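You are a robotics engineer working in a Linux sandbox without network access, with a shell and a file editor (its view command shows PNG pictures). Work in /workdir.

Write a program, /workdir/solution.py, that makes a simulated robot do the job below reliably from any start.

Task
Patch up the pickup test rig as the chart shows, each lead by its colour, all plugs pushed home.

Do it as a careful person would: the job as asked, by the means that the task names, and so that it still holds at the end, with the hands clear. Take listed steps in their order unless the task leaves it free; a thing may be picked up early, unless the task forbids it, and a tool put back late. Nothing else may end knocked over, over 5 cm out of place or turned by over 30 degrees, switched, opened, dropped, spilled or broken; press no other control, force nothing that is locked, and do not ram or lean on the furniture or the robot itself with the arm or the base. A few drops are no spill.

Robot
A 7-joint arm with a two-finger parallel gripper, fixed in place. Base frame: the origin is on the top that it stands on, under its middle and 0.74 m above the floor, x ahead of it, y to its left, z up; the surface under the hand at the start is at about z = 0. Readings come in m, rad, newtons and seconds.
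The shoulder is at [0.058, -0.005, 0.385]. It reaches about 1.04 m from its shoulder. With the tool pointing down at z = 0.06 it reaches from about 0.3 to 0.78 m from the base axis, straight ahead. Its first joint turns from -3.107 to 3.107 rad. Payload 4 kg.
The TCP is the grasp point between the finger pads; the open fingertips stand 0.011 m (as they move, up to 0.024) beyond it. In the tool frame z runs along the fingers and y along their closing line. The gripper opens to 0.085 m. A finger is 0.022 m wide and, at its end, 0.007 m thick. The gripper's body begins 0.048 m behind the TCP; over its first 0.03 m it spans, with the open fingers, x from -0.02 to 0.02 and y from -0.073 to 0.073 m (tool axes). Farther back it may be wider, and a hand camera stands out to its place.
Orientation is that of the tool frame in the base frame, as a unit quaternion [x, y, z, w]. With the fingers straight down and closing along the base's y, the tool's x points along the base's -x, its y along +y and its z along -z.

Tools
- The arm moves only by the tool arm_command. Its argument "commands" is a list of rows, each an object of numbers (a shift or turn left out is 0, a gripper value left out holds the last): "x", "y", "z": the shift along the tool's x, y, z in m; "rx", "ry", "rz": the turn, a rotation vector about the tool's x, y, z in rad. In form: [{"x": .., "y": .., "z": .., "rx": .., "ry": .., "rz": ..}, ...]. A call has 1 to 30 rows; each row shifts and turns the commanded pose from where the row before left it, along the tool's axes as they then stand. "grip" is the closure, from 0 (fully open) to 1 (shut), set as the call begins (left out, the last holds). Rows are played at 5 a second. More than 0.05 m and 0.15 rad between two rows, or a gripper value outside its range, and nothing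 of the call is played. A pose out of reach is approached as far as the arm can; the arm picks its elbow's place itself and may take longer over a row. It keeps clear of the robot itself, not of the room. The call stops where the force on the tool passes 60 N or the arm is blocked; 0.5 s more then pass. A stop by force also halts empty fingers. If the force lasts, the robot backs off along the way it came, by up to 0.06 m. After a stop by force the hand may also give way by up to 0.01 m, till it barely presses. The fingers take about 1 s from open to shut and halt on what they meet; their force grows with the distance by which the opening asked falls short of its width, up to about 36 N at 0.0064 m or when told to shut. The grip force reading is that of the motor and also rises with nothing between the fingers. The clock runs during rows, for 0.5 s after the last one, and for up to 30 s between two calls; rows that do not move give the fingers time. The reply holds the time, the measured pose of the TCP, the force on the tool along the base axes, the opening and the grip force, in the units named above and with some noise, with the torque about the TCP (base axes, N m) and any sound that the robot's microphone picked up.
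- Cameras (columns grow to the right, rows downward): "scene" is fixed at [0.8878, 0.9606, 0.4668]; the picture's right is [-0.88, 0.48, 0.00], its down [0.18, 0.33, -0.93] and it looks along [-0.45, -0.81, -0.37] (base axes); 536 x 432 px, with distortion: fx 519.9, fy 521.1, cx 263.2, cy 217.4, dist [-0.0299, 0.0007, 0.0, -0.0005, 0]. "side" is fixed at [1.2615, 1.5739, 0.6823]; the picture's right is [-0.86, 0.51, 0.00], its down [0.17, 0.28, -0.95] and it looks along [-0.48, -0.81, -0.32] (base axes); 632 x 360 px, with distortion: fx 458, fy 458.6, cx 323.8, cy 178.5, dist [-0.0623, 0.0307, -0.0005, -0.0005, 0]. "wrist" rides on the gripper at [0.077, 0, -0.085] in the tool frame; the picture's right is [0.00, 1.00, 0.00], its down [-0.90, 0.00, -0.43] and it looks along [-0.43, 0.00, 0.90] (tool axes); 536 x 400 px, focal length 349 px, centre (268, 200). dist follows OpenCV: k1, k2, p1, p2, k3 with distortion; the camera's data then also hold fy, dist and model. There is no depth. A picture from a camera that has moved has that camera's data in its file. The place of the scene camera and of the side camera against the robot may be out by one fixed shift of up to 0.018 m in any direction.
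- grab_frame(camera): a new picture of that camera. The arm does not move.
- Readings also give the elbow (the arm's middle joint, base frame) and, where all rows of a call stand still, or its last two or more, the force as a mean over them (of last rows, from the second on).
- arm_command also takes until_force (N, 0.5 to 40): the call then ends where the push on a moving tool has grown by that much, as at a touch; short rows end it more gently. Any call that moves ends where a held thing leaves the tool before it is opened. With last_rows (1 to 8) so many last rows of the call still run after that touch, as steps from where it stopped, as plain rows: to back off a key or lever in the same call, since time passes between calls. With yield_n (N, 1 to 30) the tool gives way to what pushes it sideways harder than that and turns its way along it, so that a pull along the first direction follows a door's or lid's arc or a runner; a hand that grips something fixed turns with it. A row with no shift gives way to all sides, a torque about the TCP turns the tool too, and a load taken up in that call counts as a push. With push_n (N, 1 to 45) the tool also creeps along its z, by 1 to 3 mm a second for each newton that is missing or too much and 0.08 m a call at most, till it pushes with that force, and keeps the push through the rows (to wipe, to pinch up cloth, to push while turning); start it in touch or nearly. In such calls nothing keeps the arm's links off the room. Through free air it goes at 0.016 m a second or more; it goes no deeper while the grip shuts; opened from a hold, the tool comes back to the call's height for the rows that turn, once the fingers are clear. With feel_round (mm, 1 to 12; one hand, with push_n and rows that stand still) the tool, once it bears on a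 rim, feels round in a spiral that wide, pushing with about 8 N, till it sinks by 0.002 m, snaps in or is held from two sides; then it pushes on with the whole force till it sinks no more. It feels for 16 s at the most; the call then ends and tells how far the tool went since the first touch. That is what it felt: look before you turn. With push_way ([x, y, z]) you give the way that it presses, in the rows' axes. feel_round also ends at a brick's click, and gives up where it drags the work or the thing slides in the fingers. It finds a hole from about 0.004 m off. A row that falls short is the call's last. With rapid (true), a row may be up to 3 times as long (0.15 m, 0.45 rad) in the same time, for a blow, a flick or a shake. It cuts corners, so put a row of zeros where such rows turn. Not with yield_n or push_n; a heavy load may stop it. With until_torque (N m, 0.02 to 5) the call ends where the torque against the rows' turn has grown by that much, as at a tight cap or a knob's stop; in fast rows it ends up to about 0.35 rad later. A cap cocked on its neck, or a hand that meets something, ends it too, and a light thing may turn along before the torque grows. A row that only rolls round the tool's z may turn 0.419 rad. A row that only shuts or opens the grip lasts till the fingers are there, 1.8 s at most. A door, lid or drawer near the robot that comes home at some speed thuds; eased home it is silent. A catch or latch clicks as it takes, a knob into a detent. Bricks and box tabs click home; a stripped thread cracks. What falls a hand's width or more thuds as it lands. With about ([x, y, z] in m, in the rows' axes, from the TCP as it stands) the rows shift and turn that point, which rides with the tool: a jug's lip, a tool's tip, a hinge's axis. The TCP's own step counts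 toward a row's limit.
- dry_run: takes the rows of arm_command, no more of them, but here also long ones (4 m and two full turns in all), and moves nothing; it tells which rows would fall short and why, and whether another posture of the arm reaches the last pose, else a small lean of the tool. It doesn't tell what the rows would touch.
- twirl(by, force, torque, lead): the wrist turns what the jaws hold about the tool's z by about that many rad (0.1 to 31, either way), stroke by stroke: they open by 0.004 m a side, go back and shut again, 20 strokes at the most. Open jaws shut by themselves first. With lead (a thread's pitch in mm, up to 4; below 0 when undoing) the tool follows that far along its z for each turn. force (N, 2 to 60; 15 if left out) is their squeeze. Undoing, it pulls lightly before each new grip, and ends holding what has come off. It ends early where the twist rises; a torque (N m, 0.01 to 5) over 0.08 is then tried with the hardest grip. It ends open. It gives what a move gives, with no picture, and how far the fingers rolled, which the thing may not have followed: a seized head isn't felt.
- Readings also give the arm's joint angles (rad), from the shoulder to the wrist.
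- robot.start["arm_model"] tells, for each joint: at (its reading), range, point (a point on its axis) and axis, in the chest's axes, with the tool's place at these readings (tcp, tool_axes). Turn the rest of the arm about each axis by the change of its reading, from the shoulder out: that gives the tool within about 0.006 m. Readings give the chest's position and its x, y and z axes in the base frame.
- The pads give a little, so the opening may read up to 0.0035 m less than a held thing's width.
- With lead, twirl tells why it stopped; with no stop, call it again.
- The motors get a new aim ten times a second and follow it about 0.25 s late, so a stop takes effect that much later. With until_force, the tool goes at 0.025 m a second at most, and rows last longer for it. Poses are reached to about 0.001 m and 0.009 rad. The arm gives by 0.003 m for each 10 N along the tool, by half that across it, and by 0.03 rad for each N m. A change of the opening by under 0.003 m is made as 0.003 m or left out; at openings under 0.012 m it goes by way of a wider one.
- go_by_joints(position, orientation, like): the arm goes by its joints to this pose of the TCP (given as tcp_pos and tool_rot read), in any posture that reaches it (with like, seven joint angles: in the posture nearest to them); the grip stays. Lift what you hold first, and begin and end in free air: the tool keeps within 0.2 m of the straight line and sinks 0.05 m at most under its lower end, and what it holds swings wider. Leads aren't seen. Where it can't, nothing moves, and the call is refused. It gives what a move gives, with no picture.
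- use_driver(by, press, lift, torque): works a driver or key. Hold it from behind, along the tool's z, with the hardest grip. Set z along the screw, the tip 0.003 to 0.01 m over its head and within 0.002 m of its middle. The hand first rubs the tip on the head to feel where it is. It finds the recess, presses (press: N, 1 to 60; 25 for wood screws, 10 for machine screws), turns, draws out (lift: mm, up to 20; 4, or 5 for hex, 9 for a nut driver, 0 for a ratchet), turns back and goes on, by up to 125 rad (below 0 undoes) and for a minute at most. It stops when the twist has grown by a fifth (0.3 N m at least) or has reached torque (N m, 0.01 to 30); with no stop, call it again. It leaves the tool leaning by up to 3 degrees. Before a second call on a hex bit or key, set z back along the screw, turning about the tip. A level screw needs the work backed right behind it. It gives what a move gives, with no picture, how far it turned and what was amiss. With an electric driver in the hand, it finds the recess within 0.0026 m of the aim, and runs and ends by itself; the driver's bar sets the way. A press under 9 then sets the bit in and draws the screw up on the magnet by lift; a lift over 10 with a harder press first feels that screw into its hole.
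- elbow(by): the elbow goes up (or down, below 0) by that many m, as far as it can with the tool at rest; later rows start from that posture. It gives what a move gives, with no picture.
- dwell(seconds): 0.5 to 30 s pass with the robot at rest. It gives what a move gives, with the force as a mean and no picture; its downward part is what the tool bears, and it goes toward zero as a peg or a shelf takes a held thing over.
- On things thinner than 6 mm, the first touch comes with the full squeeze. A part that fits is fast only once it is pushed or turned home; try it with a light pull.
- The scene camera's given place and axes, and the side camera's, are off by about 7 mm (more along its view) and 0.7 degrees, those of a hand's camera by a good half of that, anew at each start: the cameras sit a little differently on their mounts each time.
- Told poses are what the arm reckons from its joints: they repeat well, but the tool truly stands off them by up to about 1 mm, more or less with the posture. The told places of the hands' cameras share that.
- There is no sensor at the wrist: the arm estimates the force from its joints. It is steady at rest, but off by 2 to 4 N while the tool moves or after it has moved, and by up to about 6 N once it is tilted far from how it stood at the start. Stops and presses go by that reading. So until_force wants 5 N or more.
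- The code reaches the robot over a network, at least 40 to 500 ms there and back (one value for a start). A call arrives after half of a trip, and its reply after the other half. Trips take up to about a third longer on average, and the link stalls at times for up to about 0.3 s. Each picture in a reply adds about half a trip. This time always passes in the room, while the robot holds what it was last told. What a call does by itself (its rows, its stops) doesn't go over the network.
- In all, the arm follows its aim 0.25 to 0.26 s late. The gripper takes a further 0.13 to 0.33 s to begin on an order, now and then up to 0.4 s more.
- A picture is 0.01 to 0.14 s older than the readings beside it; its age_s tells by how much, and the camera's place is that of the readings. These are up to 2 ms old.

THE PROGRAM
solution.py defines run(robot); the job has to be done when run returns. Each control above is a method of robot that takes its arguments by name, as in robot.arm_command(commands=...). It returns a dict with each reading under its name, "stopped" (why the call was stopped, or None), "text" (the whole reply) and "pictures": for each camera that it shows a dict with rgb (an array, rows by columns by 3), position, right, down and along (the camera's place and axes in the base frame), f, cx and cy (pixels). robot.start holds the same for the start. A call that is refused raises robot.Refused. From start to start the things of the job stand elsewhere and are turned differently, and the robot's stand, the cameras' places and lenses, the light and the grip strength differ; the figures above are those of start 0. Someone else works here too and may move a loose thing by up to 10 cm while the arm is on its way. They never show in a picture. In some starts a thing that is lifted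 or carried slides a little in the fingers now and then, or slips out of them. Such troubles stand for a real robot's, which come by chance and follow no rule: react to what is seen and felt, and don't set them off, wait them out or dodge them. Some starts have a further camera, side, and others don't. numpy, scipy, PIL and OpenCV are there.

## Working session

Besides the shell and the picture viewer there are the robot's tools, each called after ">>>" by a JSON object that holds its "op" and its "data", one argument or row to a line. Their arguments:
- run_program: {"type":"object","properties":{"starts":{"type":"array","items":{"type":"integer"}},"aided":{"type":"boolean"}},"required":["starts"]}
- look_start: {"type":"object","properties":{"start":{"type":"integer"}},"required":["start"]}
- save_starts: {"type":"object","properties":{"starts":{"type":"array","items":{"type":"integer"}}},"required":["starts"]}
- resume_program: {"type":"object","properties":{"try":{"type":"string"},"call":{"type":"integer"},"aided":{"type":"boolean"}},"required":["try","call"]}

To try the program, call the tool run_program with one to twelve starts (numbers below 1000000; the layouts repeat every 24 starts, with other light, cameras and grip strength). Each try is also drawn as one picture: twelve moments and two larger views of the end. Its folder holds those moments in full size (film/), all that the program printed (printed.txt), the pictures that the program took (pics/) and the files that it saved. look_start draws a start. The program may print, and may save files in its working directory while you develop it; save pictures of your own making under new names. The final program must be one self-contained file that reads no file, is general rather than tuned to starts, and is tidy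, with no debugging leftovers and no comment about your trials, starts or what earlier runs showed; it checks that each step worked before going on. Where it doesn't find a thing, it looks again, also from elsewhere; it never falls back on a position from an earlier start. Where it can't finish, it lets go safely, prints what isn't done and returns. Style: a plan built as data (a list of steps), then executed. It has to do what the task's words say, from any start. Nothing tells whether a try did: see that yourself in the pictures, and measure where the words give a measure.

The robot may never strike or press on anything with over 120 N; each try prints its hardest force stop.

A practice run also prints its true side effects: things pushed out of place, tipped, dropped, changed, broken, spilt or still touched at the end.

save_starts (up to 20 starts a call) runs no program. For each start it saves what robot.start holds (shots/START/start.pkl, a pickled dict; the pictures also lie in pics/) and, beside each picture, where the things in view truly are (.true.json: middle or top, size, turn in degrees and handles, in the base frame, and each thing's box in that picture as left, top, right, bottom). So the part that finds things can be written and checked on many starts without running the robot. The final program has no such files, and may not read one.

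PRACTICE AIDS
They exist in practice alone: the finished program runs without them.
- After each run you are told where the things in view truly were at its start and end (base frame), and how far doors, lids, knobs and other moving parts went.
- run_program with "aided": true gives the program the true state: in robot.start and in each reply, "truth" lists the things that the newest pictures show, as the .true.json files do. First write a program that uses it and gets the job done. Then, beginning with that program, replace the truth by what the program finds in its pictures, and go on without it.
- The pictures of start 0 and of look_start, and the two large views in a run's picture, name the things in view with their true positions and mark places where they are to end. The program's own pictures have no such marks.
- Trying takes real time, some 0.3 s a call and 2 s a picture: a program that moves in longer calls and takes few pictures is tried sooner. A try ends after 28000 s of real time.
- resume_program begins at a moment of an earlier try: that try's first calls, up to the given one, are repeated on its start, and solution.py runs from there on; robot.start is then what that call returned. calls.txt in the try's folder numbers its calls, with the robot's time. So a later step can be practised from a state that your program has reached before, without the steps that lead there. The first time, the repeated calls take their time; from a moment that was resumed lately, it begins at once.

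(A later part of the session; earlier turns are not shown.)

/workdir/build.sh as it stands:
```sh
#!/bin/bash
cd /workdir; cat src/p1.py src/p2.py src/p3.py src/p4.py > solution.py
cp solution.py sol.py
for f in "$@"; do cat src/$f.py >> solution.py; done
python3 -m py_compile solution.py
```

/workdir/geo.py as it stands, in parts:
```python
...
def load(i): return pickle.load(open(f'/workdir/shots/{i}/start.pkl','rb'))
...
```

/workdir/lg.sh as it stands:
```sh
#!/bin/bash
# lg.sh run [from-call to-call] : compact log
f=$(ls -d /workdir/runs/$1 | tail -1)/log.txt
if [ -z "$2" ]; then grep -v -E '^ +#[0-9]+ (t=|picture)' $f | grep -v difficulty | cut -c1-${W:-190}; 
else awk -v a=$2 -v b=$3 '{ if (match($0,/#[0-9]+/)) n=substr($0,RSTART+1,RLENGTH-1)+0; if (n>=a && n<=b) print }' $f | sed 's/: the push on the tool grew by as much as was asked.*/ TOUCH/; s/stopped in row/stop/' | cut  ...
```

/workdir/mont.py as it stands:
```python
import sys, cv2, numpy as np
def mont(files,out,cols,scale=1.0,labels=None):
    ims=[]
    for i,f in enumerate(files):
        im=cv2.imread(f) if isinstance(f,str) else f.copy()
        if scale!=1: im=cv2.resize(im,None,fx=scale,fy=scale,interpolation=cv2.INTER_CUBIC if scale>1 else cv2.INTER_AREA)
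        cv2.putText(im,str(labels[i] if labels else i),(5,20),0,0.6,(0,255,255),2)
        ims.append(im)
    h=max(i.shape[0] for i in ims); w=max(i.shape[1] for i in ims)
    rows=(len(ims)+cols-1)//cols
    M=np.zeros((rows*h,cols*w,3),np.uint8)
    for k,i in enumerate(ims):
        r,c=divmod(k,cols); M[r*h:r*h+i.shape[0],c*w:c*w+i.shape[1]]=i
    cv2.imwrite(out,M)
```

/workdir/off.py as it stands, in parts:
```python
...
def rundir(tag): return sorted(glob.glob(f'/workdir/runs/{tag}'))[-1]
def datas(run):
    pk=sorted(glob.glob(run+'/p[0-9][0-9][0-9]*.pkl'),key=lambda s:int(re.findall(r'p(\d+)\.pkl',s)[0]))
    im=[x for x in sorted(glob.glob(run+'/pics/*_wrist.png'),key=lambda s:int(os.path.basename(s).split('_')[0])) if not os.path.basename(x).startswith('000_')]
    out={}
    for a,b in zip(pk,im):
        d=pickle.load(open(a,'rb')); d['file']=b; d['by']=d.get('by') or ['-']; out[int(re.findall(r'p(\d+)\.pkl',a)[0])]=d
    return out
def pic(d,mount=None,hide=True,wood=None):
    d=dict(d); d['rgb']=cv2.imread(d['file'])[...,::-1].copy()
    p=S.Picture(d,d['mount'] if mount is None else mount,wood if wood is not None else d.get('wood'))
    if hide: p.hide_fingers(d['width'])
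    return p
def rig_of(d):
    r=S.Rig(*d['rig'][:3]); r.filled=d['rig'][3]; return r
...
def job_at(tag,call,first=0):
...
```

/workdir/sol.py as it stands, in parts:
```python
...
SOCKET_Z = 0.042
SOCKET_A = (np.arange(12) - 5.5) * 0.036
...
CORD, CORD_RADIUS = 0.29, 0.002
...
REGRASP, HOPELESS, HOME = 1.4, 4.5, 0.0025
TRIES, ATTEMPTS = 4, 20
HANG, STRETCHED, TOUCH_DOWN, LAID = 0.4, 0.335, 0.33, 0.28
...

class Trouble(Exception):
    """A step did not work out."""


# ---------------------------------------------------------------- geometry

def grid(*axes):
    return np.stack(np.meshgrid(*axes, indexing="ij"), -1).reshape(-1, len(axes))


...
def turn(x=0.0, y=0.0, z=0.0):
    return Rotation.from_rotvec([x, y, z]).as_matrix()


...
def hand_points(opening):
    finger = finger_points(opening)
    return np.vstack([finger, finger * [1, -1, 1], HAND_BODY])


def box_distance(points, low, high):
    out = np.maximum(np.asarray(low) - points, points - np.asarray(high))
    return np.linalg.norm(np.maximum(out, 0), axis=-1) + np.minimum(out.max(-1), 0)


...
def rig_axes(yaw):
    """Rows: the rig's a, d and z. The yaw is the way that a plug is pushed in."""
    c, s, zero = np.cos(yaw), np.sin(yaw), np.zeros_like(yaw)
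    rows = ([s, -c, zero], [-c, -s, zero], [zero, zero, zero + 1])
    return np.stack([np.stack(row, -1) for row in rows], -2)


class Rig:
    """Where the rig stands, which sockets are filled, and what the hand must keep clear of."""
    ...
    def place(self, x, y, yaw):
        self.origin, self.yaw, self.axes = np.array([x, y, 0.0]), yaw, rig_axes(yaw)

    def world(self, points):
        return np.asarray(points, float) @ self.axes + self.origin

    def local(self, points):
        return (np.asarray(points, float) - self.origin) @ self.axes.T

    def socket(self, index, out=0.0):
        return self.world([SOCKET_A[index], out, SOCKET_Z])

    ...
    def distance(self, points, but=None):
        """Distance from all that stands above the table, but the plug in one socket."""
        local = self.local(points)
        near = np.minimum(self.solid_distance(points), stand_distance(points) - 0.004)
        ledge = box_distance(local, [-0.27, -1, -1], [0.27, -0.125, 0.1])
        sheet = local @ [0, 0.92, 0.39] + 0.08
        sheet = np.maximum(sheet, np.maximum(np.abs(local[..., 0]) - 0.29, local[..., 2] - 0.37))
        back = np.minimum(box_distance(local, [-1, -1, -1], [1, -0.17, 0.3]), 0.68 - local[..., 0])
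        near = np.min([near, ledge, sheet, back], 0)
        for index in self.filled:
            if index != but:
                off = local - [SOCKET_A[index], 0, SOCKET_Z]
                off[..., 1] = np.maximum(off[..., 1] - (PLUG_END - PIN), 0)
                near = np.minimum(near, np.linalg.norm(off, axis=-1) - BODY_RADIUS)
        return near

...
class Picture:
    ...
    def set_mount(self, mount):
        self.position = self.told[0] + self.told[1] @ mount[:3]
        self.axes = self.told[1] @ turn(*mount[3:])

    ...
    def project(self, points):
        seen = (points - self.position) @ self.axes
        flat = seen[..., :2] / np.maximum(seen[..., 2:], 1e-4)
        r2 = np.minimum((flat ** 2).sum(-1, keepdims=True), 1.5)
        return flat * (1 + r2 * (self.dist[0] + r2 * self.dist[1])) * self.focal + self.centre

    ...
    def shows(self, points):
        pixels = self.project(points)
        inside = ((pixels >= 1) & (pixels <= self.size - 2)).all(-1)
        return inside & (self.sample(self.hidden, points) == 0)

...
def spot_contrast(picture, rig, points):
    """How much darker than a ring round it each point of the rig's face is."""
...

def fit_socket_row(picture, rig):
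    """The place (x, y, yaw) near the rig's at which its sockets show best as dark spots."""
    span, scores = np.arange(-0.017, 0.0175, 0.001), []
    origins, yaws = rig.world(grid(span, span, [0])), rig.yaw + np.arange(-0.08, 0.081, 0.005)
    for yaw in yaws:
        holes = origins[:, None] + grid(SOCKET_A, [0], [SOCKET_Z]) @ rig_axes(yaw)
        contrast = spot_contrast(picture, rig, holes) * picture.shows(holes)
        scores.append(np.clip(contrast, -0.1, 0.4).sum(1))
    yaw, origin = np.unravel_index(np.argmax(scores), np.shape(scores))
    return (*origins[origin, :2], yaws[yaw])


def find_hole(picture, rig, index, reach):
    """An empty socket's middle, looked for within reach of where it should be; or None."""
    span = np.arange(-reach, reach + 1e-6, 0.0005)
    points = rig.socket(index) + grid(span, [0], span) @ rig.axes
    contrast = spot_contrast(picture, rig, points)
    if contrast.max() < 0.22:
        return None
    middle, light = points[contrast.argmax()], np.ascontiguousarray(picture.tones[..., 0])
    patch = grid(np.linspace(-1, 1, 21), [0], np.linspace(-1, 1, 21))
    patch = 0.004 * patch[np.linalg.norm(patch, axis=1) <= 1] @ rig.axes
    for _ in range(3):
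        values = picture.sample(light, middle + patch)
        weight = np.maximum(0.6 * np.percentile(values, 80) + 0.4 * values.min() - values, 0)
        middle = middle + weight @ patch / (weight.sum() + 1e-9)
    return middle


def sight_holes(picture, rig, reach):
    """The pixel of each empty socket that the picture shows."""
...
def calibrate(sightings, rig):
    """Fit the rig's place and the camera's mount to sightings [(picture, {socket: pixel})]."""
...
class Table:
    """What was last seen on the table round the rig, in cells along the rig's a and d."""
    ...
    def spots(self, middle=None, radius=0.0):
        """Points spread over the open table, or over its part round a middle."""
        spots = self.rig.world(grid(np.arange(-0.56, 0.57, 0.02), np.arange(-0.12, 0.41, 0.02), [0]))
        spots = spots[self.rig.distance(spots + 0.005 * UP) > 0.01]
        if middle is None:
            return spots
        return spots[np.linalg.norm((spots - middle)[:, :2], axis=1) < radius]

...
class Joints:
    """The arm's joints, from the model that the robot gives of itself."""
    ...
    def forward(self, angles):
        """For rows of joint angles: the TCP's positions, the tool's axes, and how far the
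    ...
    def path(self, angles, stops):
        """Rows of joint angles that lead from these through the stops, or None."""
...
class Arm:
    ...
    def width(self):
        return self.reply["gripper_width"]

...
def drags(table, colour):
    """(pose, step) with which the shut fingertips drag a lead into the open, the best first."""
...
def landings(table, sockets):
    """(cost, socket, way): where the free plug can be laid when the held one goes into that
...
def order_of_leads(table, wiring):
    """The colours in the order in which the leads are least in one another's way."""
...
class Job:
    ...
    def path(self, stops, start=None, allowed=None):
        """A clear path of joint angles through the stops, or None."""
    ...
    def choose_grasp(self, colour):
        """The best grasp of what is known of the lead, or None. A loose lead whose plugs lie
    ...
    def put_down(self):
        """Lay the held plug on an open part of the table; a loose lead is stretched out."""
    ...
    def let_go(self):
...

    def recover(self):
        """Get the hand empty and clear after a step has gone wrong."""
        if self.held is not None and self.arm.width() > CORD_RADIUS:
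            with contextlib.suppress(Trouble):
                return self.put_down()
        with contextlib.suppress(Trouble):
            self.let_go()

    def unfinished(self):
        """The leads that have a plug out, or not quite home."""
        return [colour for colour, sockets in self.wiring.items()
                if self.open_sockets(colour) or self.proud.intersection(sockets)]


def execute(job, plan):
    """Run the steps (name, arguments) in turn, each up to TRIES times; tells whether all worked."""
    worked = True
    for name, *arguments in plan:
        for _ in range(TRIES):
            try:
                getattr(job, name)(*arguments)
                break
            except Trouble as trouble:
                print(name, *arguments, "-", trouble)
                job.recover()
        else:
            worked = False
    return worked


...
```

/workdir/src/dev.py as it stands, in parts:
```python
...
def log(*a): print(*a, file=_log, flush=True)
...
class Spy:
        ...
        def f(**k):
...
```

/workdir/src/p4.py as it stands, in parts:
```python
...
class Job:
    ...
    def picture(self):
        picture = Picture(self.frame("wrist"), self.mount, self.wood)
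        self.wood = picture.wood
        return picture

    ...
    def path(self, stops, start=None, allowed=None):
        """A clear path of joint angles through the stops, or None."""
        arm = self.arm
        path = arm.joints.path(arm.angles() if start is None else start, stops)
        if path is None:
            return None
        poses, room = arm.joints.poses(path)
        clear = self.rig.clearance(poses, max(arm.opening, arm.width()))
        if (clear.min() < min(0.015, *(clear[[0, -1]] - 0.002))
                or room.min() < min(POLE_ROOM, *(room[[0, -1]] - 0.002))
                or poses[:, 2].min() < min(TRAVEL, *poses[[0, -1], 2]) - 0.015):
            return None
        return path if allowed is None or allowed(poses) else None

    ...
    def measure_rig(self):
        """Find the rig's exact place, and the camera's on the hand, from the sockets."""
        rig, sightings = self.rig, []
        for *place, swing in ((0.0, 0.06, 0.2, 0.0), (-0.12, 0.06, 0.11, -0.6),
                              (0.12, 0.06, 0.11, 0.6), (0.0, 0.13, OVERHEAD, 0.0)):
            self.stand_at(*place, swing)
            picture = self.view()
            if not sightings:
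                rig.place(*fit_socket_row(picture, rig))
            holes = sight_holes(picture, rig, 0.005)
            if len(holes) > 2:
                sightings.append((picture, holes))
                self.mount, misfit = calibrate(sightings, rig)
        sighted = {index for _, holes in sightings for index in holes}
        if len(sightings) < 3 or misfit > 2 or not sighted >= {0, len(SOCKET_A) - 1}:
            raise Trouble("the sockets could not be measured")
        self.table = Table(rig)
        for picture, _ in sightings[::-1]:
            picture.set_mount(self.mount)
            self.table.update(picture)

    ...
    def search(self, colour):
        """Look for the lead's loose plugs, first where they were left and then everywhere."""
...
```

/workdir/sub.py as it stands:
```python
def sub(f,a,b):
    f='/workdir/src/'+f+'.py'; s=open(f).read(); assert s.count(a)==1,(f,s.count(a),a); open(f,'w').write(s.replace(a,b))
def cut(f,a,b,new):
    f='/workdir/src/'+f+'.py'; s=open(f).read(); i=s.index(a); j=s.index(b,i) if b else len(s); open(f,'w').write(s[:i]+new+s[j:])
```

```bash
cd /workdir && cat off.py; W=220 ./lg.sh 021_start51 1 20 | grep -E 'calib|find_rig'
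```

```text
import glob,pickle,cv2,numpy as np,os,re
np.set_printoptions(precision=4,suppress=True,linewidth=200)
import sol as S
from mont import mont
def rundir(tag): return sorted(glob.glob(f'/workdir/runs/{tag}'))[-1]
def datas(run):
    pk=sorted(glob.glob(run+'/p[0-9][0-9][0-9]*.pkl'),key=lambda s:int(re.findall(r'p(\d+)\.pkl',s)[0]))
    im=[x for x in sorted(glob.glob(run+'/pics/*_wrist.png'),key=lambda s:int(os.path.basename(s).split('_')[0])) if not os.path.basename(x).startswith('000_')]
    out={}
    for a,b in zip(pk,im):
        d=pickle.load(open(a,'rb')); d['file']=b; d['by']=d.get('by') or ['-']; out[int(re.findall(r'p(\d+)\.pkl',a)[0])]=d
    return out
def pic(d,mount=None,hide=True,wood=None):
    d=dict(d); d['rgb']=cv2.imread(d['file'])[...,::-1].copy()
    p=S.Picture(d,d['mount'] if mount is None else mount,wood if wood is not None else d.get('wood'))
    if hide: p.hide_fingers(d['width'])
    return p
def rig_of(d):
    r=S.Rig(*d['rig'][:3]); r.filled=d['rig'][3]; return r
BGR={'white':(255,255,255),'red':(0,0,255),'yellow':(0,255,255),'blue':(255,120,0),'green':(0,255,0),'purple':(255,0,200)}
def draw(p,plugs,scale=1):
    im=cv2.resize(p.rgb[...,::-1],None,fx=scale,fy=scale,interpolation=cv2.INTER_CUBIC)
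    for g in plugs:
        side=np.cross(g.way,S.UP); side/=np.linalg.norm(side)
        q=np.array([g.tip,g.tip-0.014*g.way+0.009*side,g.tip-0.05*g.way+0.009*side,g.tip-0.05*g.way-0.009*side,g.tip-0.014*g.way-0.009*side])
        px=((p.project(q)+0.5)*scale-0.5)
        cv2.polylines(im,[(px*16).astype(np.int32)],True,BGR[g.colour],1,cv2.LINE_AA,4)

    return im
def tablemap(t):
    pal=np.array([(40,40,40),(120,160,190),(0,0,0)]+[BGR[c] for c in S.HUES],np.uint8)
    im=pal[t.cells].transpose(1,0,2).copy()
    for g in t.plugs:
        f=lambda x:tuple(((t.rig.local(x)[:2]-t.corner)/t.CELL).astype(int))
        cv2.arrowedLine(im,f(g.tip-0.05*g.way),f(g.tip+0.01*g.way),(0,0,128),1,tipLength=0.2)
    return im
def crops(run,keys=None,out='tmp/m.png',box=(195,345,228,308),scale=2,cols=10,by=('take','insert')):
    D=datas(rundir(run)); ims=[];lb=[]
    for k,d in D.items():
        if (keys is None and d['by'] and d['by'][0] in by) or (keys is not None and k in keys):
            ims.append(cv2.imread(d['file'])[box[0]:box[1],box[2]:box[3]]); lb.append(f"{k}{d['by'][0][0]}")
    mont(ims,out,cols,scale,lb); return lb
class Fake:
    class Refused(Exception): pass
    def __init__(s,start): s.start=start; s.J=S.Joints(start); s.calls=[]
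    def reply(s,q,w=0.026):
        (p,),(ax,),_=s.J.forward(np.array([q],float))
        return {'joint angles':list(q),'tcp_pos':p.tolist(),'tool_rot':S.Rotation.from_matrix(ax).as_quat().tolist(),'gripper_width':w,'stopped':None}
    def go_by_joints(s,position,like,orientation): s.calls.append(like); s.last=s.reply(like); return s.last
    def arm_command(s,**k): return s.last
def job_at(tag,call,first=0):
    run=rundir(tag); D=datas(run); f=Fake(pickle.load(open('/workdir/shots/1/start.pkl','rb'))); j=S.Job(f)
    ks=[k for k in D if k<=call]; last=D[ks[-1]]; j.rig=rig_of(last); j.mount=last['mount']; j.table=S.Table(j.rig)
    j.wiring={'white':[0,2],'red':[1,4],'yellow':[3,8],'blue':[5,9],'green':[6,10],'purple':[7,11]}
    for k in ks:
        d=D[k]
        if k>=first and d['by'][0] in('scan','close_in','put_down','measure_rig'):
            j.rig.filled=d['rig'][3]; j.table.update(pic(d,mount=j.mount))
        if d['by'][0]=='take': j.table.forget(d['held'][0])
    j.rig.filled=dict(last['rig'][3])
    for l in open(run+'/log.txt'):
        m=re.search(r'#(\d+) t=.*w=(\S+) q=(\[.*?\])',l)
        if m and int(m.group(1))<=call: q=eval(m.group(3)); w=float(m.group(2))
    f.last=j.arm.reply=f.reply(q,w); j.arm.aim=j.arm.pose(); j.arm.opening=w
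    return j
def gfmt(j,x): return "G(%s at %s yaw %.2f tilt %.2f lean %s op %.3f hold %.2f cost %.2f)" % (x.plug.colour, j.rig.local(x.plug.middle).round(3), S.wrap(S.bearing(x.plug.way) - j.rig.yaw), np.arctan2(x.way[2], abs(x.way[0])), np.round(x.pose[4:], 2), x.opening, x.hold, x.cost) + ("" if x.direct else " INDIRECT") + (" CORD" if x.plug.radius < 0.004 else "") if x else 'None'
 = find_rig ((_, _, _)) ([0.4372, 0.1608, 5.4978], 0.9754)
 = find_rig ((_)) ([0.4414, 0.1704, 5.4829], 0.7942)
  = calibrate ['11:1-11'] [ 0.  -0.4  0.8  0.5  1.8  0.9] 0.10 [0.4421 0.1716] 5.4864
  = calibrate ['11:1-11', '5:0-5'] [ 1.8  0.3  2.1 -5.3  2.5 -0.6] 0.23 [0.4453 0.1712] 5.4879
  = calibrate ['11:1-11', '5:0-5', '5:6-11'] [ 1.7  0.9  2.4 -5.9  3.  -2. ] 0.24 [0.4458 0.1705] 5.4896
  = calibrate ['11:1-11', '5:0-5', '5:6-11', '12:0-11'] [ 1.4  1.   2.3 -5.6  3.7 -2.9] 0.29 [0.4458 0.1703] 5.4906
```

```bash
cd /workdir && python3 - <<'E'
import cv2,numpy as np,glob
from mont import mont
fs=['runs/021_start51/pics/000_scene.png','runs/021_start51/pics/000_side.png']+sorted(glob.glob('runs/021_start51/film/*'))[1:3]
ims=[cv2.resize(cv2.imread(f),(632,432)) for f in fs if cv2.imread(f) is not None]
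mont(ims,'tmp/m.png',2,1.0,[f[-14:] for f in fs])
import sol as S
r=S.Rig(0.4458,0.1703,5.4906)
print(r.world([0.1063,-0.2485,0.417]), np.array([-12.9,50.4,-8.7])@r.axes.T)
print(fs)
E
sed -n 25,30p runs/021_start51/calls.txt | cut -c1-400
```

```text
[ 0.54454488 -0.08129767  0.417     ] [-26.19412667  44.94927951  -8.7       ]
['runs/021_start51/pics/000_scene.png', 'runs/021_start51/pics/000_side.png', 'runs/021_start51/film/01_30s.png', 'runs/021_start51/film/02_63s.png']
25 52.8 s go_by_joints
26 52.8 s grab_frame
27 62.6 s go_by_joints
28 68.4 s go_by_joints
29 69.1 s arm_command
30 74.8 s arm_command
```

View /workdir/tmp/m.png

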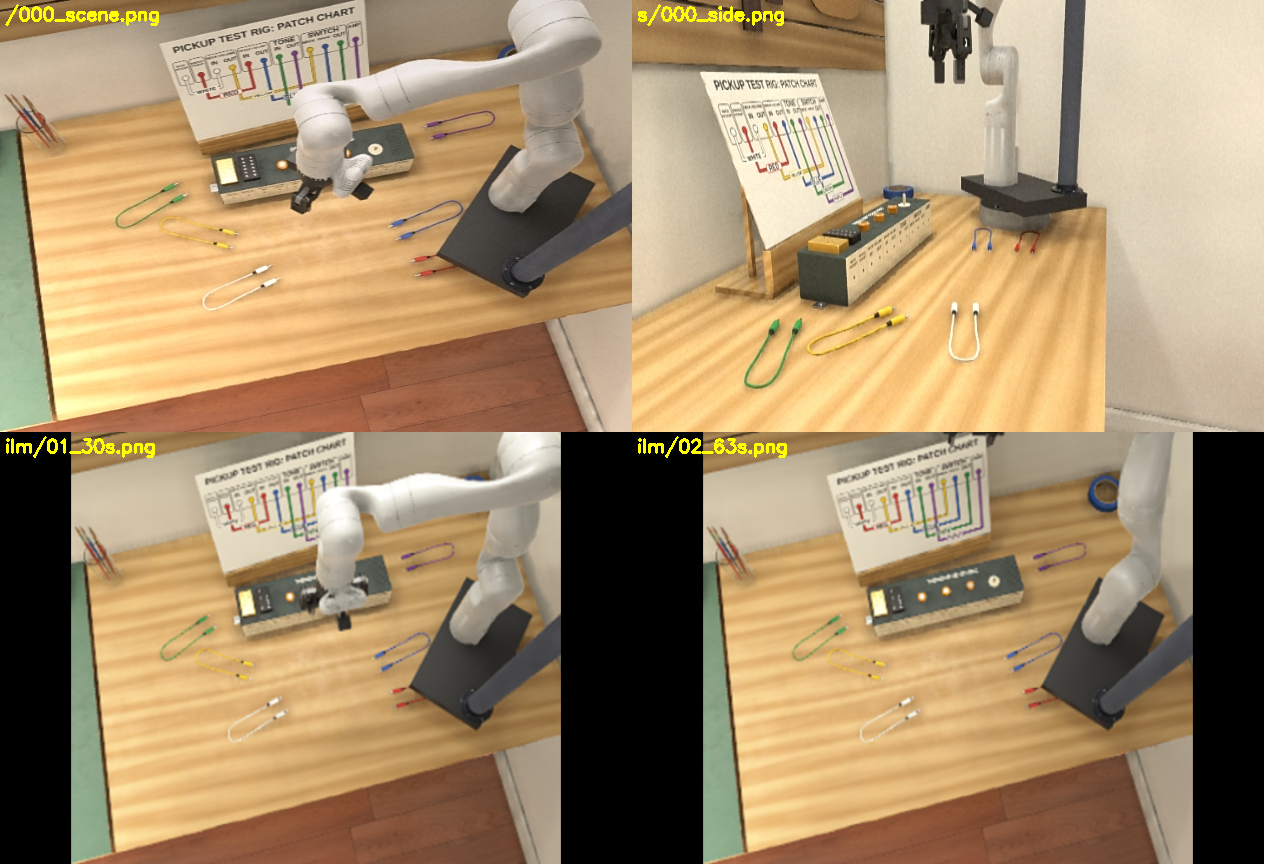

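```bash
cd /workdir && python3 - <<'E'
import json,glob,pickle,numpy as np
import sol as S
R=pickle.load(open('rigs.pkl','rb'))
print(type(R), list(R.items())[:2] if isinstance(R,dict) else R[:2])
t=json.load(open(sorted(glob.glob('shots/3/pics/*scene.true.json'))[0]))
print(json.dumps(t)[:2500])
E
```

```text
<class 'dict'> [(0, array([0.51616979, 0.08283021, 5.49778714])), (1, array([0.3425, 0.38  , 0.    ]))]
{"time_s": 0.0, "things": [{"name": "white patch lead", "centre": [0.459, 0.524, 0.003], "corners": [[0.474, 0.582, 0.002], [0.407, 0.471, 0.005], [0.442, 0.452, 0.005], [0.499, 0.565, 0.002]], "top_z": 0.005, "box": [220, 282, 248, 337]}, {"name": "white plug", "centre": [0.396, 0.451, 0.006], "size": [0.011, 0.011, 0.05], "yaw": 174.0, "tilt": 90, "foot_top_z": [0.0, 0.011], "box": [247, 267, 253, 286]}, {"name": "white plug", "centre": [0.43, 0.432, 0.006], "size": [0.011, 0.011, 0.05], "yaw": -156.0, "tilt": 90, "foot_top_z": [0.0, 0.011], "box": [231, 262, 238, 282]}, {"name": "red patch lead", "centre": [0.066, 0.167, 0.003], "corners": [[0.1, 0.233, 0.005], [0.017, 0.139, 0.002], [0.038, 0.116, 0.002], [0.129, 0.206, 0.005]], "top_z": 0.005, "box": [323, 151, 346, 167]}, {"name": "red plug", "centre": [0.115, 0.25, 0.006], "size": [0.011, 0.011, 0.05], "yaw": -118.0, "tilt": 90, "foot_top_z": [0.0, 0.011], "box": [328, 167, 338, 183]}, {"name": "red plug", "centre": [0.145, 0.223, 0.006], "size": [0.011, 0.011, 0.05], "yaw": 156.0, "tilt": 90, "foot_top_z": [0.0, 0.011], "box": [315, 161, 324, 177]}, {"name": "yellow patch lead", "centre": [0.636, 0.43, 0.003], "corners": [[0.561, 0.43, 0.005], [0.572, 0.392, 0.005], [0.696, 0.43, 0.002], [0.691, 0.459, 0.002]], "top_z": 0.005, "box": [132, 271, 184, 311]}, {"name": "yellow plug", "centre": [0.539, 0.424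, 0.006], "size": [0.011, 0.011, 0.05], "yaw": 156.0, "tilt": 90, "foot_top_z": [0.0, 0.011], "box": [183, 275, 201, 286]}, {"name": "yellow plug", "centre": [0.55, 0.386, 0.006], "size": [0.011, 0.011, 0.05], "yaw": 135.0, "tilt": 90, "foot_top_z": [0.0, 0.011], "box": [176, 262, 194, 272]}, {"name": "blue patch lead", "centre": [0.17, 0.093, 0.003], "corners": [[0.191, 0.165, 0.005], [0.127, 0.049, 0.002], [0.154, 0.035, 0.002], [0.225, 0.144, 0.005]], "top_z": 0.005, "box": [287, 113, 309, 137]}, {"name": "blue plug", "centre": [0.203, 0.185, 0.006], "size": [0.011, 0.011, 0.05], "yaw": 166.0, "tilt": 90, "foot_top_z": [0.0, 0.011]}, {"name": "blue plug", "centre": [0.237, 0.164, 0.006], "size": [0.011, 0.011, 0.05], "yaw": -42.0, "tilt": 90, "foot_top_z": [0.0, 0.011]}, {"name": "green patch lead", "centre": [0.76, 0.446, 0.003], "corners": [[0.768, 0.506, 0.002], [0.713, 0.388, 0.005], [0.75, 0.372, 0.005], [0.794, 0.491, 0.002]], "top_z": 0.005, "box": [97, 282, 123, 338]}, {"name": "green plug", "centre": [0.704, 0.367, 0.006], "size": [0.011, 0.011, 0.05], "yaw": -180.0, "tilt": 90, "foot_top
```

```bash
cd /workdir && python3 - <<'E'
# farthest-back poses and largest forces in free moves over all logs of runs 016,017,021
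import glob,re,numpy as np
for d in sorted(glob.glob('runs/01[4-7]_*')+glob.glob('runs/021_*')):
    big=[];mind=(9,)
    started=False
    for l in open(d+'/log.txt'):
        if 'measure_rig' in l: started=True
        m=re.search(r'#(\d+) t=(\d+) n=(\d+) adz=(\[.*?\]) F=(\[.*?\])',l)
        if m and started:
            p=eval(m.group(4));F=np.array(eval(m.group(5)))
            if p[1]<mind[0]: mind=(p[1],p[2],m.group(1))
            if m.group(3)=='0' and np.linalg.norm(F)>9: big.append((m.group(1),p,F.tolist()))
    print(d[5:],mind,big)
E
```

```text
014_start25 (-0.0002, 0.4904, '580') [('204', [-0.0178, 0.1102, 0.1019], [5.5, -14.7, -2.9])]
014_start26 (-0.0692, 0.2746, '231') []
014_start27 (-0.1519, 0.3992, '21') []
014_start28 (-0.1549, 0.4922, '802') []
014_start29 (-0.0198, 0.4202, '14') []
014_start30 (-0.0202, 0.3998, '363') []
014_start31 (-0.1615, 0.5199, '185') []
014_start32 (-0.0558, 0.0236, '356') []
014_start33 (-0.105, 0.3616, '566') []
014_start34 (-0.0345, 0.1699, '295') []
014_start35 (9,) []
014_start36 (0.0004, 0.3802, '11') []
016_start37 (0.0, 0.3799, '23') []
016_start38 (-0.0002, 0.3796, '23') []
016_start39 (-0.0195, 0.4003, '303') []
016_start40 (-0.0201, 0.3998, '291') []
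016_start41 (-0.0415, 0.0244, '319') []
016_start43 (-0.1501, 0.4958, '355') []
016_start44 (-0.1834, 0.4322, '30') []
016_start45 (-0.0583, 0.0839, '297') []
017_start42 (-0.1615, 0.5221, '127') []
017_start46 (-0.0202, 0.3997, '391') []
017_start47 (-0.1709, 0.433, '26') []
017_start48 (-0.0415, 0.0264, '393') []
017_start52 (-0.1546, 0.5662, '247') []
017_start55 (-0.147, 0.5255, '219') []
017_start61 (-0.1934, 0.4353, '31') []
017_start62 (-0.1953, 0.4367, '30') []
021_start114 (-0.1884, 0.441, '30') []
021_start49 (-0.0276, 0.4066, '27') []
021_start50 (-0.0403, 0.2747, '242') []
021_start51 (-0.2485, 0.417, '27') [('27', [0.1063, -0.2485, 0.417], [-12.9, 50.4, -8.7])]
021_start53 (-0.1159, 0.0242, '297') []
021_start54 (-0.1035, 0.3877, '23') []
021_start56 (-0.0564, 0.0842, '405') []
021_start57 (-0.0522, 0.0809, '307') []
021_start58 (-0.0354, 0.0243, '321') []
021_start59 (-0.1102, 0.0256, '300') []
021_start60 (0.0094, 0.1299, '130') []
021_start76 (-0.1411, 0.4938, '319') []
```

```bash
cd /workdir && python3 - <<'E'
import json,glob,pickle,numpy as np,cv2
import sol as S
from off import *
st=pickle.load(open('shots/3/start.pkl','rb'))
J=S.Joints(st); r=S.Rig(0.4458,0.1703,5.4906)
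q=np.array([[-0.4,0.4,-0.2,1.4,0,1.3,-0.8]])
p,ax,_=J.forward(q)
pts=r.local(S.hand_points(0.085)@ax[0].T+np.array([0.5445,-0.0813,0.417]))
k=np.argsort(pts[:,1])[:3]; print(pts[k])
for n in range(24):
    t=json.load(open(sorted(glob.glob(f'shots/{n}/pics/*scene.true.json'))[0]))
    R=pickle.load(open('rigs.pkl','rb'))[n]; r=S.Rig(*R)
    o=[(x['name'][:12],r.local(x['centre']).round(2).tolist()) for x in t['things'] if 'centre' in x and 'plug' not in x['name'] and 'lead' not in x['name']]
    print(n,r.local([0.06,0,0]).round(2)[:2],o if n<3 else len(o))
ims=[];lb=[]
for n in range(24):
    f=f'shots/{n}/pics/000_side.png'
    if os.path.exists(f): ims.append(cv2.resize(cv2.imread(f),(420,280))); lb.append(str(n))
mont(ims[:12],'tmp/m.png',3,1.0,lb[:12])
E
```

```text
[[ 0.1203 -0.3608  0.5361]
 [ 0.1417 -0.3559  0.5341]
 [ 0.1171 -0.3559  0.5133]]
0 [0.38 0.26] []
1 [0.38 0.28] []
2 [0.38 0.31] []
3 [0.39 0.16] 0
4 [0.06 0.29] 0
5 [ 0.39 -0.07] 0
6 [0.38 0.29] 0
7 [-0.13  0.29] 0
8 [0.38 0.28] 0
9 [0.38 0.24] 0
10 [ 0.37 -0.11] 0
11 [0.39 0.27] 0
12 [ 0.36 -0.11] 0
13 [-0.02  0.28] 0
14 [-0.03  0.28] 0
15 [ 0.37 -0.1 ] 0
16 [0.37 0.27] 0
17 [0.39 0.25] 0
18 [-0.1   0.29] 0
19 [0.03 0.29] 0
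20 [0.32 0.32] 0
21 [0.41 0.26] 0
22 [0.38 0.27] 0
23 [-0.05  0.28] 0
```

View /workdir/tmp/m.png

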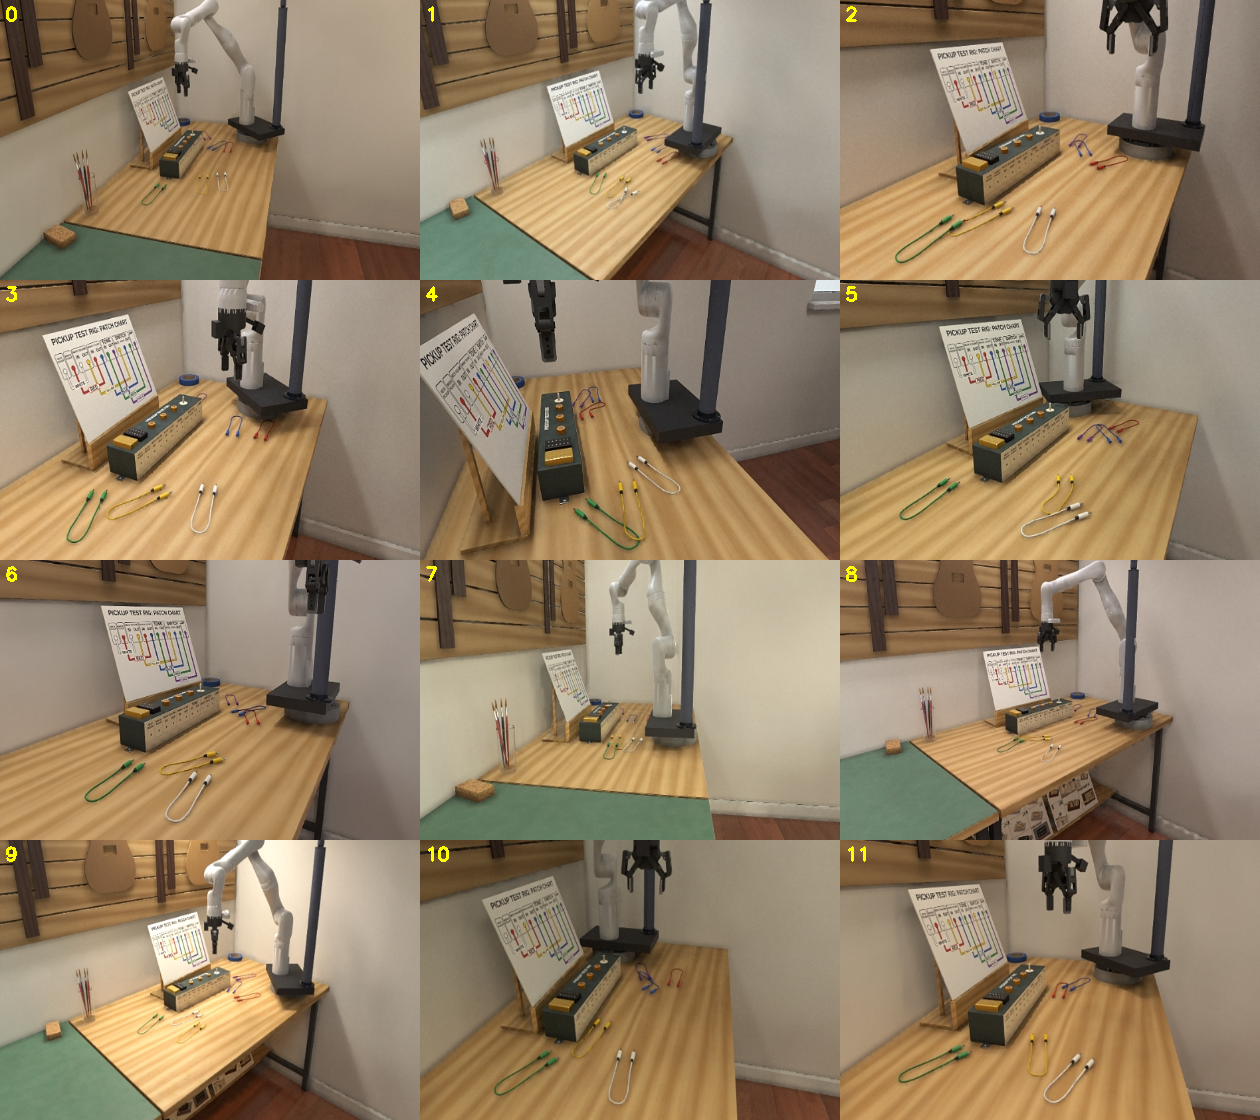

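```bash
cd /workdir && cat > t34.py <<'E'
from off import *
import sys
D=datas(rundir('021_start57')); d=D[8]; p=pic(d); rig=rig_of(d)
true=S.Rig(0.5146,0.0991,5.4968)
im=cv2.resize(p.rgb[...,::-1],None,fx=2,fy=2,interpolation=cv2.INTER_CUBIC)
for r,c in ((rig,(0,255,0)),(S.Rig(*S.fit_socket_row(p,rig)),(0,0,255)),(true,(255,0,0))):
    for i in range(12):
        px=(p.project(r.socket(i))+0.5)*2-0.5
        cv2.circle(im,tuple(px.astype(int)),9,c,1)
cv2.imwrite('tmp/m.png',im)
E
python3 t34.py
```

```text
(no output)
```

View /workdir/tmp/m.png

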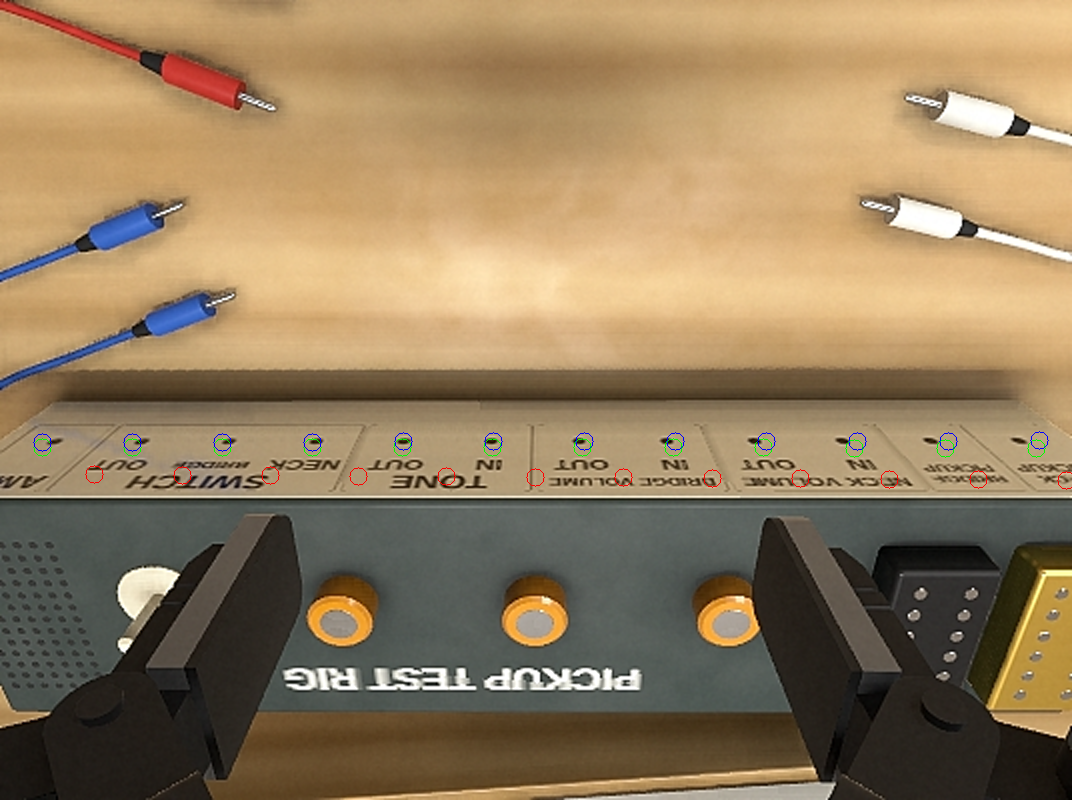

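```bash
cd /workdir && cp -r src src_v5 && cat sub.py && python3 - <<'E'
from sub import *
sub('p1','''        back = np.minimum(box_distance(local, [-1, -1, -1], [1, -0.17, 0.3]), 0.68 - local[..., 0])
        near = np.min([near, ledge, sheet, back], 0)
''','''        back = box_distance(local, [-1, -1, -1], [1, -0.17, 0.3])
        walls = np.minimum(0.68 - local[..., 0], local[..., 1] + 0.3)
        near = np.min([near, ledge, sheet, back, walls], 0)
''')
cut('p2','def fit_socket_row(picture, rig):','def find_hole(','''def fit_socket_row(picture, rig):
    """Move the rig a little, and the camera along its view, to where the sockets show best as
    dark spots."""
    span, scores = np.arange(-0.017, 0.0175, 0.001), []
    origins = rig.world(grid(span, span, [0]))
    tried = grid(np.arange(-0.015, 0.016, 0.005), rig.yaw + np.arange(-0.08, 0.081, 0.005))
    for depth, yaw in tried:
        picture.set_mount(np.r_[0, 0, depth, 0, 0, 0])
        holes = origins[:, None] + grid(SOCKET_A, [0], [SOCKET_Z]) @ rig_axes(yaw)
        contrast = spot_contrast(picture, rig, holes) * picture.shows(holes)
        scores.append(np.clip(contrast, -0.1, 0.4).sum(1))
    best, origin = np.unravel_index(np.argmax(scores), np.shape(scores))
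    depth, yaw = tried[best]
    picture.set_mount(np.r_[0, 0, depth, 0, 0, 0])
    rig.place(*origins[origin, :2], yaw)


''')
sub('p4','rig.place(*fit_socket_row(picture, rig))','fit_socket_row(picture, rig)')
sub('p4','''        arm = self.arm
        fixed = [camera''','''        arm, self.mount = self.arm, np.zeros(6)
        fixed = [camera''')
E
./build.sh dev; cat > t35.py <<'E'
from off import *
import time
for run in sorted(glob.glob('runs/01[67]_*')+glob.glob('runs/021_*')):
    D=datas(run); ks=[k for k in D if D[k]['by'][0]=='measure_rig']; d=D[ks[0]]; last=D[max(D)]
    p=pic(d); rig=rig_of(d); t=time.time(); r0=rig.origin.copy(); S.fit_socket_row(p,rig); true=rig_of(last)
    depth=(p.position-p.told[0])@p.told[1][:,2]
    h=S.sight_holes(p,rig,0.005); m,mis=S.calibrate([(p,h)],rig)
    print(run[5:],'start',(true.local(r0)[:2]*1e3).round(0),'fit',(true.local(rig.origin)[:2]*1e3).round(1),round(rig.yaw-true.yaw,3),round(depth,3),'true',last['mount'][2].round(4),len(h),round(mis,2),round(time.time()-t,1))
E
python3 t35.py
```

```text
def sub(f,a,b):
    f='/workdir/src/'+f+'.py'; s=open(f).read(); assert s.count(a)==1,(f,s.count(a),a); open(f,'w').write(s.replace(a,b))
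def cut(f,a,b,new):
    f='/workdir/src/'+f+'.py'; s=open(f).read(); i=s.index(a); j=s.index(b,i) if b else len(s); open(f,'w').write(s[:i]+new+s[j:])
016_start37 start [-1. -0.] fit [ 0.  -2.2] -0.001 -0.005 true -0.0053 12 0.34 4.1
016_start38 start [3. 0.] fit [2.7 0.9] -0.001 0.005 true 0.0026 10 0.19 3.9
016_start39 start [-7.  7.] fit [-4.4  7.1] 0.004 0.0 true 0.0051 11 0.25 3.7
016_start40 start [-4.  1.] fit [2.  1.6] -0.002 0.005 true 0.0055 11 0.41 4.3
016_start41 start [1. 5.] fit [0.3 5.1] 0.001 0.005 true 0.0065 10 0.32 3.6
016_start43 start [-1. -2.] fit [-2.3 -0.3] 0.004 0.005 true 0.0031 11 0.24 4.0
016_start44 start [1. 7.] fit [-0.4  4.5] -0.001 -0.01 true -0.0044 12 0.5 3.7
016_start45 start [ 3. -1.] fit [1.  0.2] 0.0 0.005 true 0.0027 10 0.22 4.1
017_start42 start [2. 5.] fit [4.2 3. ] -0.008 -0.005 true -0.0038 12 0.36 3.6
017_start46 start [-1. -0.] fit [ 0.2 -1.3] -0.0 -0.005 true -0.0065 12 0.39 4.0
017_start47 start [-6.  2.] fit [-2.9  1. ] 0.004 0.0 true 0.0024 12 0.34 3.8
017_start48 start [ 0. -2.] fit [-2.6 -0.8] 0.001 0.0 true -0.0011 11 0.16 4.1
017_start52 start [ 4. -2.] fit [ 2.8 -2.7] -0.001 -0.005 true -0.0032 12 0.2 3.7
017_start55 start [ 0. -9.] fit [ 0.8 -9.2] -0.001 0.0 true -0.0052 12 0.15 4.3
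017_start61 start [-2.  1.] fit [0.3 3. ] -0.001 0.01 true 0.0101 10 0.6 3.8
017_start62 start [-0. -0.] fit [-0.6  0.7] -0.001 0.005 true 0.0044 10 0.29 4.2
021_start114 start [ 2. -0.] fit [-2.2  1.6] -0.001 0.0 true 0.0026 11 0.19 3.8
021_start49 start [-4. -2.] fit [-3.4 -3.1] 0.006 0.0 true -0.0002 11 0.31 4.2
021_start50 start [-1.  2.] fit [-1.   3.6] 0.001 0.005 true 0.0054 10 0.28 4.0
021_start51 start [3. 3.] fit [1.7 3.4] -0.004 0.0 true 0.0023 11 0.1 4.1
021_start53 start [-6. -3.] fit [-4.1 -3.8] 0.004 0.0 true -0.0021 12 0.24 3.9
021_start54 start [-0. -1.] fit [ 1.7 -1.3] -0.0 0.0 true 0.0 12 0.13 4.0
021_start56 start [ 5. -5.] fit [ 1.6 -4.7] -0.001 0.0 true -0.0027 11 0.32 4.0
021_start57 start [ 1. -3.] fit [ 1.1 -3.9] -0.001 -0.01 true -0.0096 12 0.58 4.0
021_start58 start [ 5. -2.] fit [ 0.5 -2.2] -0.001 0.0 true -0.0021 11 0.39 3.8
021_start59 start [ 2. -6.] fit [ 2.8 -5. ] 0.0 -0.005 true -0.0038 12 0.38 4.2
021_start60 start [-4.  1.] fit [-4.6  0.3] 0.004 -0.005 true -0.0028 12 0.37 4.1
021_start76 start [5. 3.] fit [-1.6  3.3] 0.0 0.005 true 0.0043 11 0.31 4.3
```

```bash
cd /workdir && python3 - <<'E'
from sub import *
sub('p1','''class Trouble(Exception):
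    """A step did not work out."""
''','''class Trouble(Exception):
    """A step did not work out."""


# A fit that has too little to go on raises ValueError; that, too, ends only its step.
SETBACKS = (Trouble, ValueError)
''')
sub('p1','TRIES, ATTEMPTS = 4, 20','ROUNDS, TRIES, ATTEMPTS = 3, 4, 20')
cut('p4','    def recover(self):','    def unfinished(self):','''    def recover(self):
        """Get the hand empty and clear after a step has gone wrong."""
        if self.held is not None and self.arm.width() > CORD_RADIUS:
            with contextlib.suppress(*SETBACKS):
                return self.put_down()
        with contextlib.suppress(*SETBACKS):
            self.let_go()

''')
cut('p4','def execute(job, plan):',None,'''# ---------------------------------------------------------------- the plan

# A plan is a list of steps, and a step is the name of one of Job's methods with its arguments.
OPENING_PLAN = [("locate_rig",), ("read_chart",), ("survey",)]
CLOSING_PLAN = [("retire",)]
ESSENTIAL = ("locate_rig", "read_chart")


def patching_plan(job):
    """Each lead's first and second plug, and then a look at them all."""
    order = order_of_leads(job.table, job.wiring)
    return [("plug_in", colour, count) for colour in order for count in (1, 2)] + [("inspect",)]


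def attempt(job, name, *arguments):
    """Do one step, in up to TRIES goes; tells whether it worked."""
    for _ in range(TRIES):
        try:
            getattr(job, name)(*arguments)
            return True
        except SETBACKS as setback:
            print(name, *arguments, "-", setback)
            job.recover()
    return False


def execute(job, plan):
    """Do the steps in turn. Gives up, and returns False, where an essential one fails."""
    for step in plan:
        if not attempt(job, *step) and step[0] in ESSENTIAL:
            return False
    return True


def run(robot):
    job = Job(robot)
    if not execute(job, OPENING_PLAN):
        print("Not done: no lead is plugged in.")
        return
    plan = patching_plan(job)
    for _ in range(ROUNDS):
        execute(job, plan)
        left = job.unfinished()
        if not left:
            break
    execute(job, CLOSING_PLAN)
    print(f"Not done: {', '.join(left)}." if left else "All leads are plugged in.")
''')
E
./build.sh dev; python3 - <<'E'
import ast,re,collections
src=open('/workdir/sol.py').read(); t=ast.parse(src)
names=collections.Counter()
for n in ast.walk(t):
    if isinstance(n,ast.Name) and isinstance(n.ctx,ast.Load): names[n.id]+=1
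    if isinstance(n,ast.Attribute) and isinstance(n.ctx,ast.Load): names[n.attr]+=1
    if isinstance(n,ast.Constant) and isinstance(n.value,str): names[n.value]+=1
for n in ast.walk(t):
    if isinstance(n,(ast.FunctionDef,ast.ClassDef)) and not names[n.name] and not n.name.startswith('__'): print('unused def',n.name)
    if isinstance(n,ast.Name) and isinstance(n.ctx,ast.Store) and not names[n.id] and n.id!='_': print('unused name',n.id,n.lineno)
    if isinstance(n,ast.Attribute) and isinstance(n.ctx,ast.Store) and not names[n.attr]: print('unused attr',n.attr)
for f in ast.walk(t):
    if isinstance(f,ast.FunctionDef):
        ld={n.id for n in ast.walk(f) if isinstance(n,ast.Name) and isinstance(n.ctx,ast.Load)}
        st={n.id for n in ast.walk(f) if isinstance(n,ast.Name) and isinstance(n.ctx,ast.Store)}|{a.arg for a in f.args.args}
        if st-ld-{'_','self'}: print(f.name,st-ld-{'_','self'})
print([(i+1,len(l)) for i,l in enumerate(src.splitlines()) if len(l)>100])
E
cat > t36.py <<'E'
from off import *
j=job_at('021_start51',29)
j.table.cells[:]=S.Table.BARE; j.table.plugs=[]
print(S.drags(j.table,'red'), j.choose_grasp('red'), S.order_of_leads(j.table,j.wiring))
j.table.cells[:]=0
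print(len(S.landings(j.table,[1,4])), S.order_of_leads(j.table,j.wiring))
E
python3 t36.py
```

```text
unused def run
unused def onto
[(346, 103), (387, 105), (465, 101), (468, 104), (559, 103), (696, 101), (805, 108), (836, 101), (930, 104), (999, 102), (1056, 107), (1105, 108), (1137, 102), (1198, 101), (1199, 101), (1236, 105), (1288, 101), (1320, 110), (1337, 101), (1501, 101), (1503, 102), (1512, 101), (1519, 105), (1546, 112), (1621, 110), (1622, 102), (1630, 102), (1703, 109), (1734, 104), (1788, 102)]
[] None ('white', 'red', 'yellow', 'blue', 'green', 'purple')
57 ('white', 'red', 'yellow', 'blue', 'green', 'purple')
```

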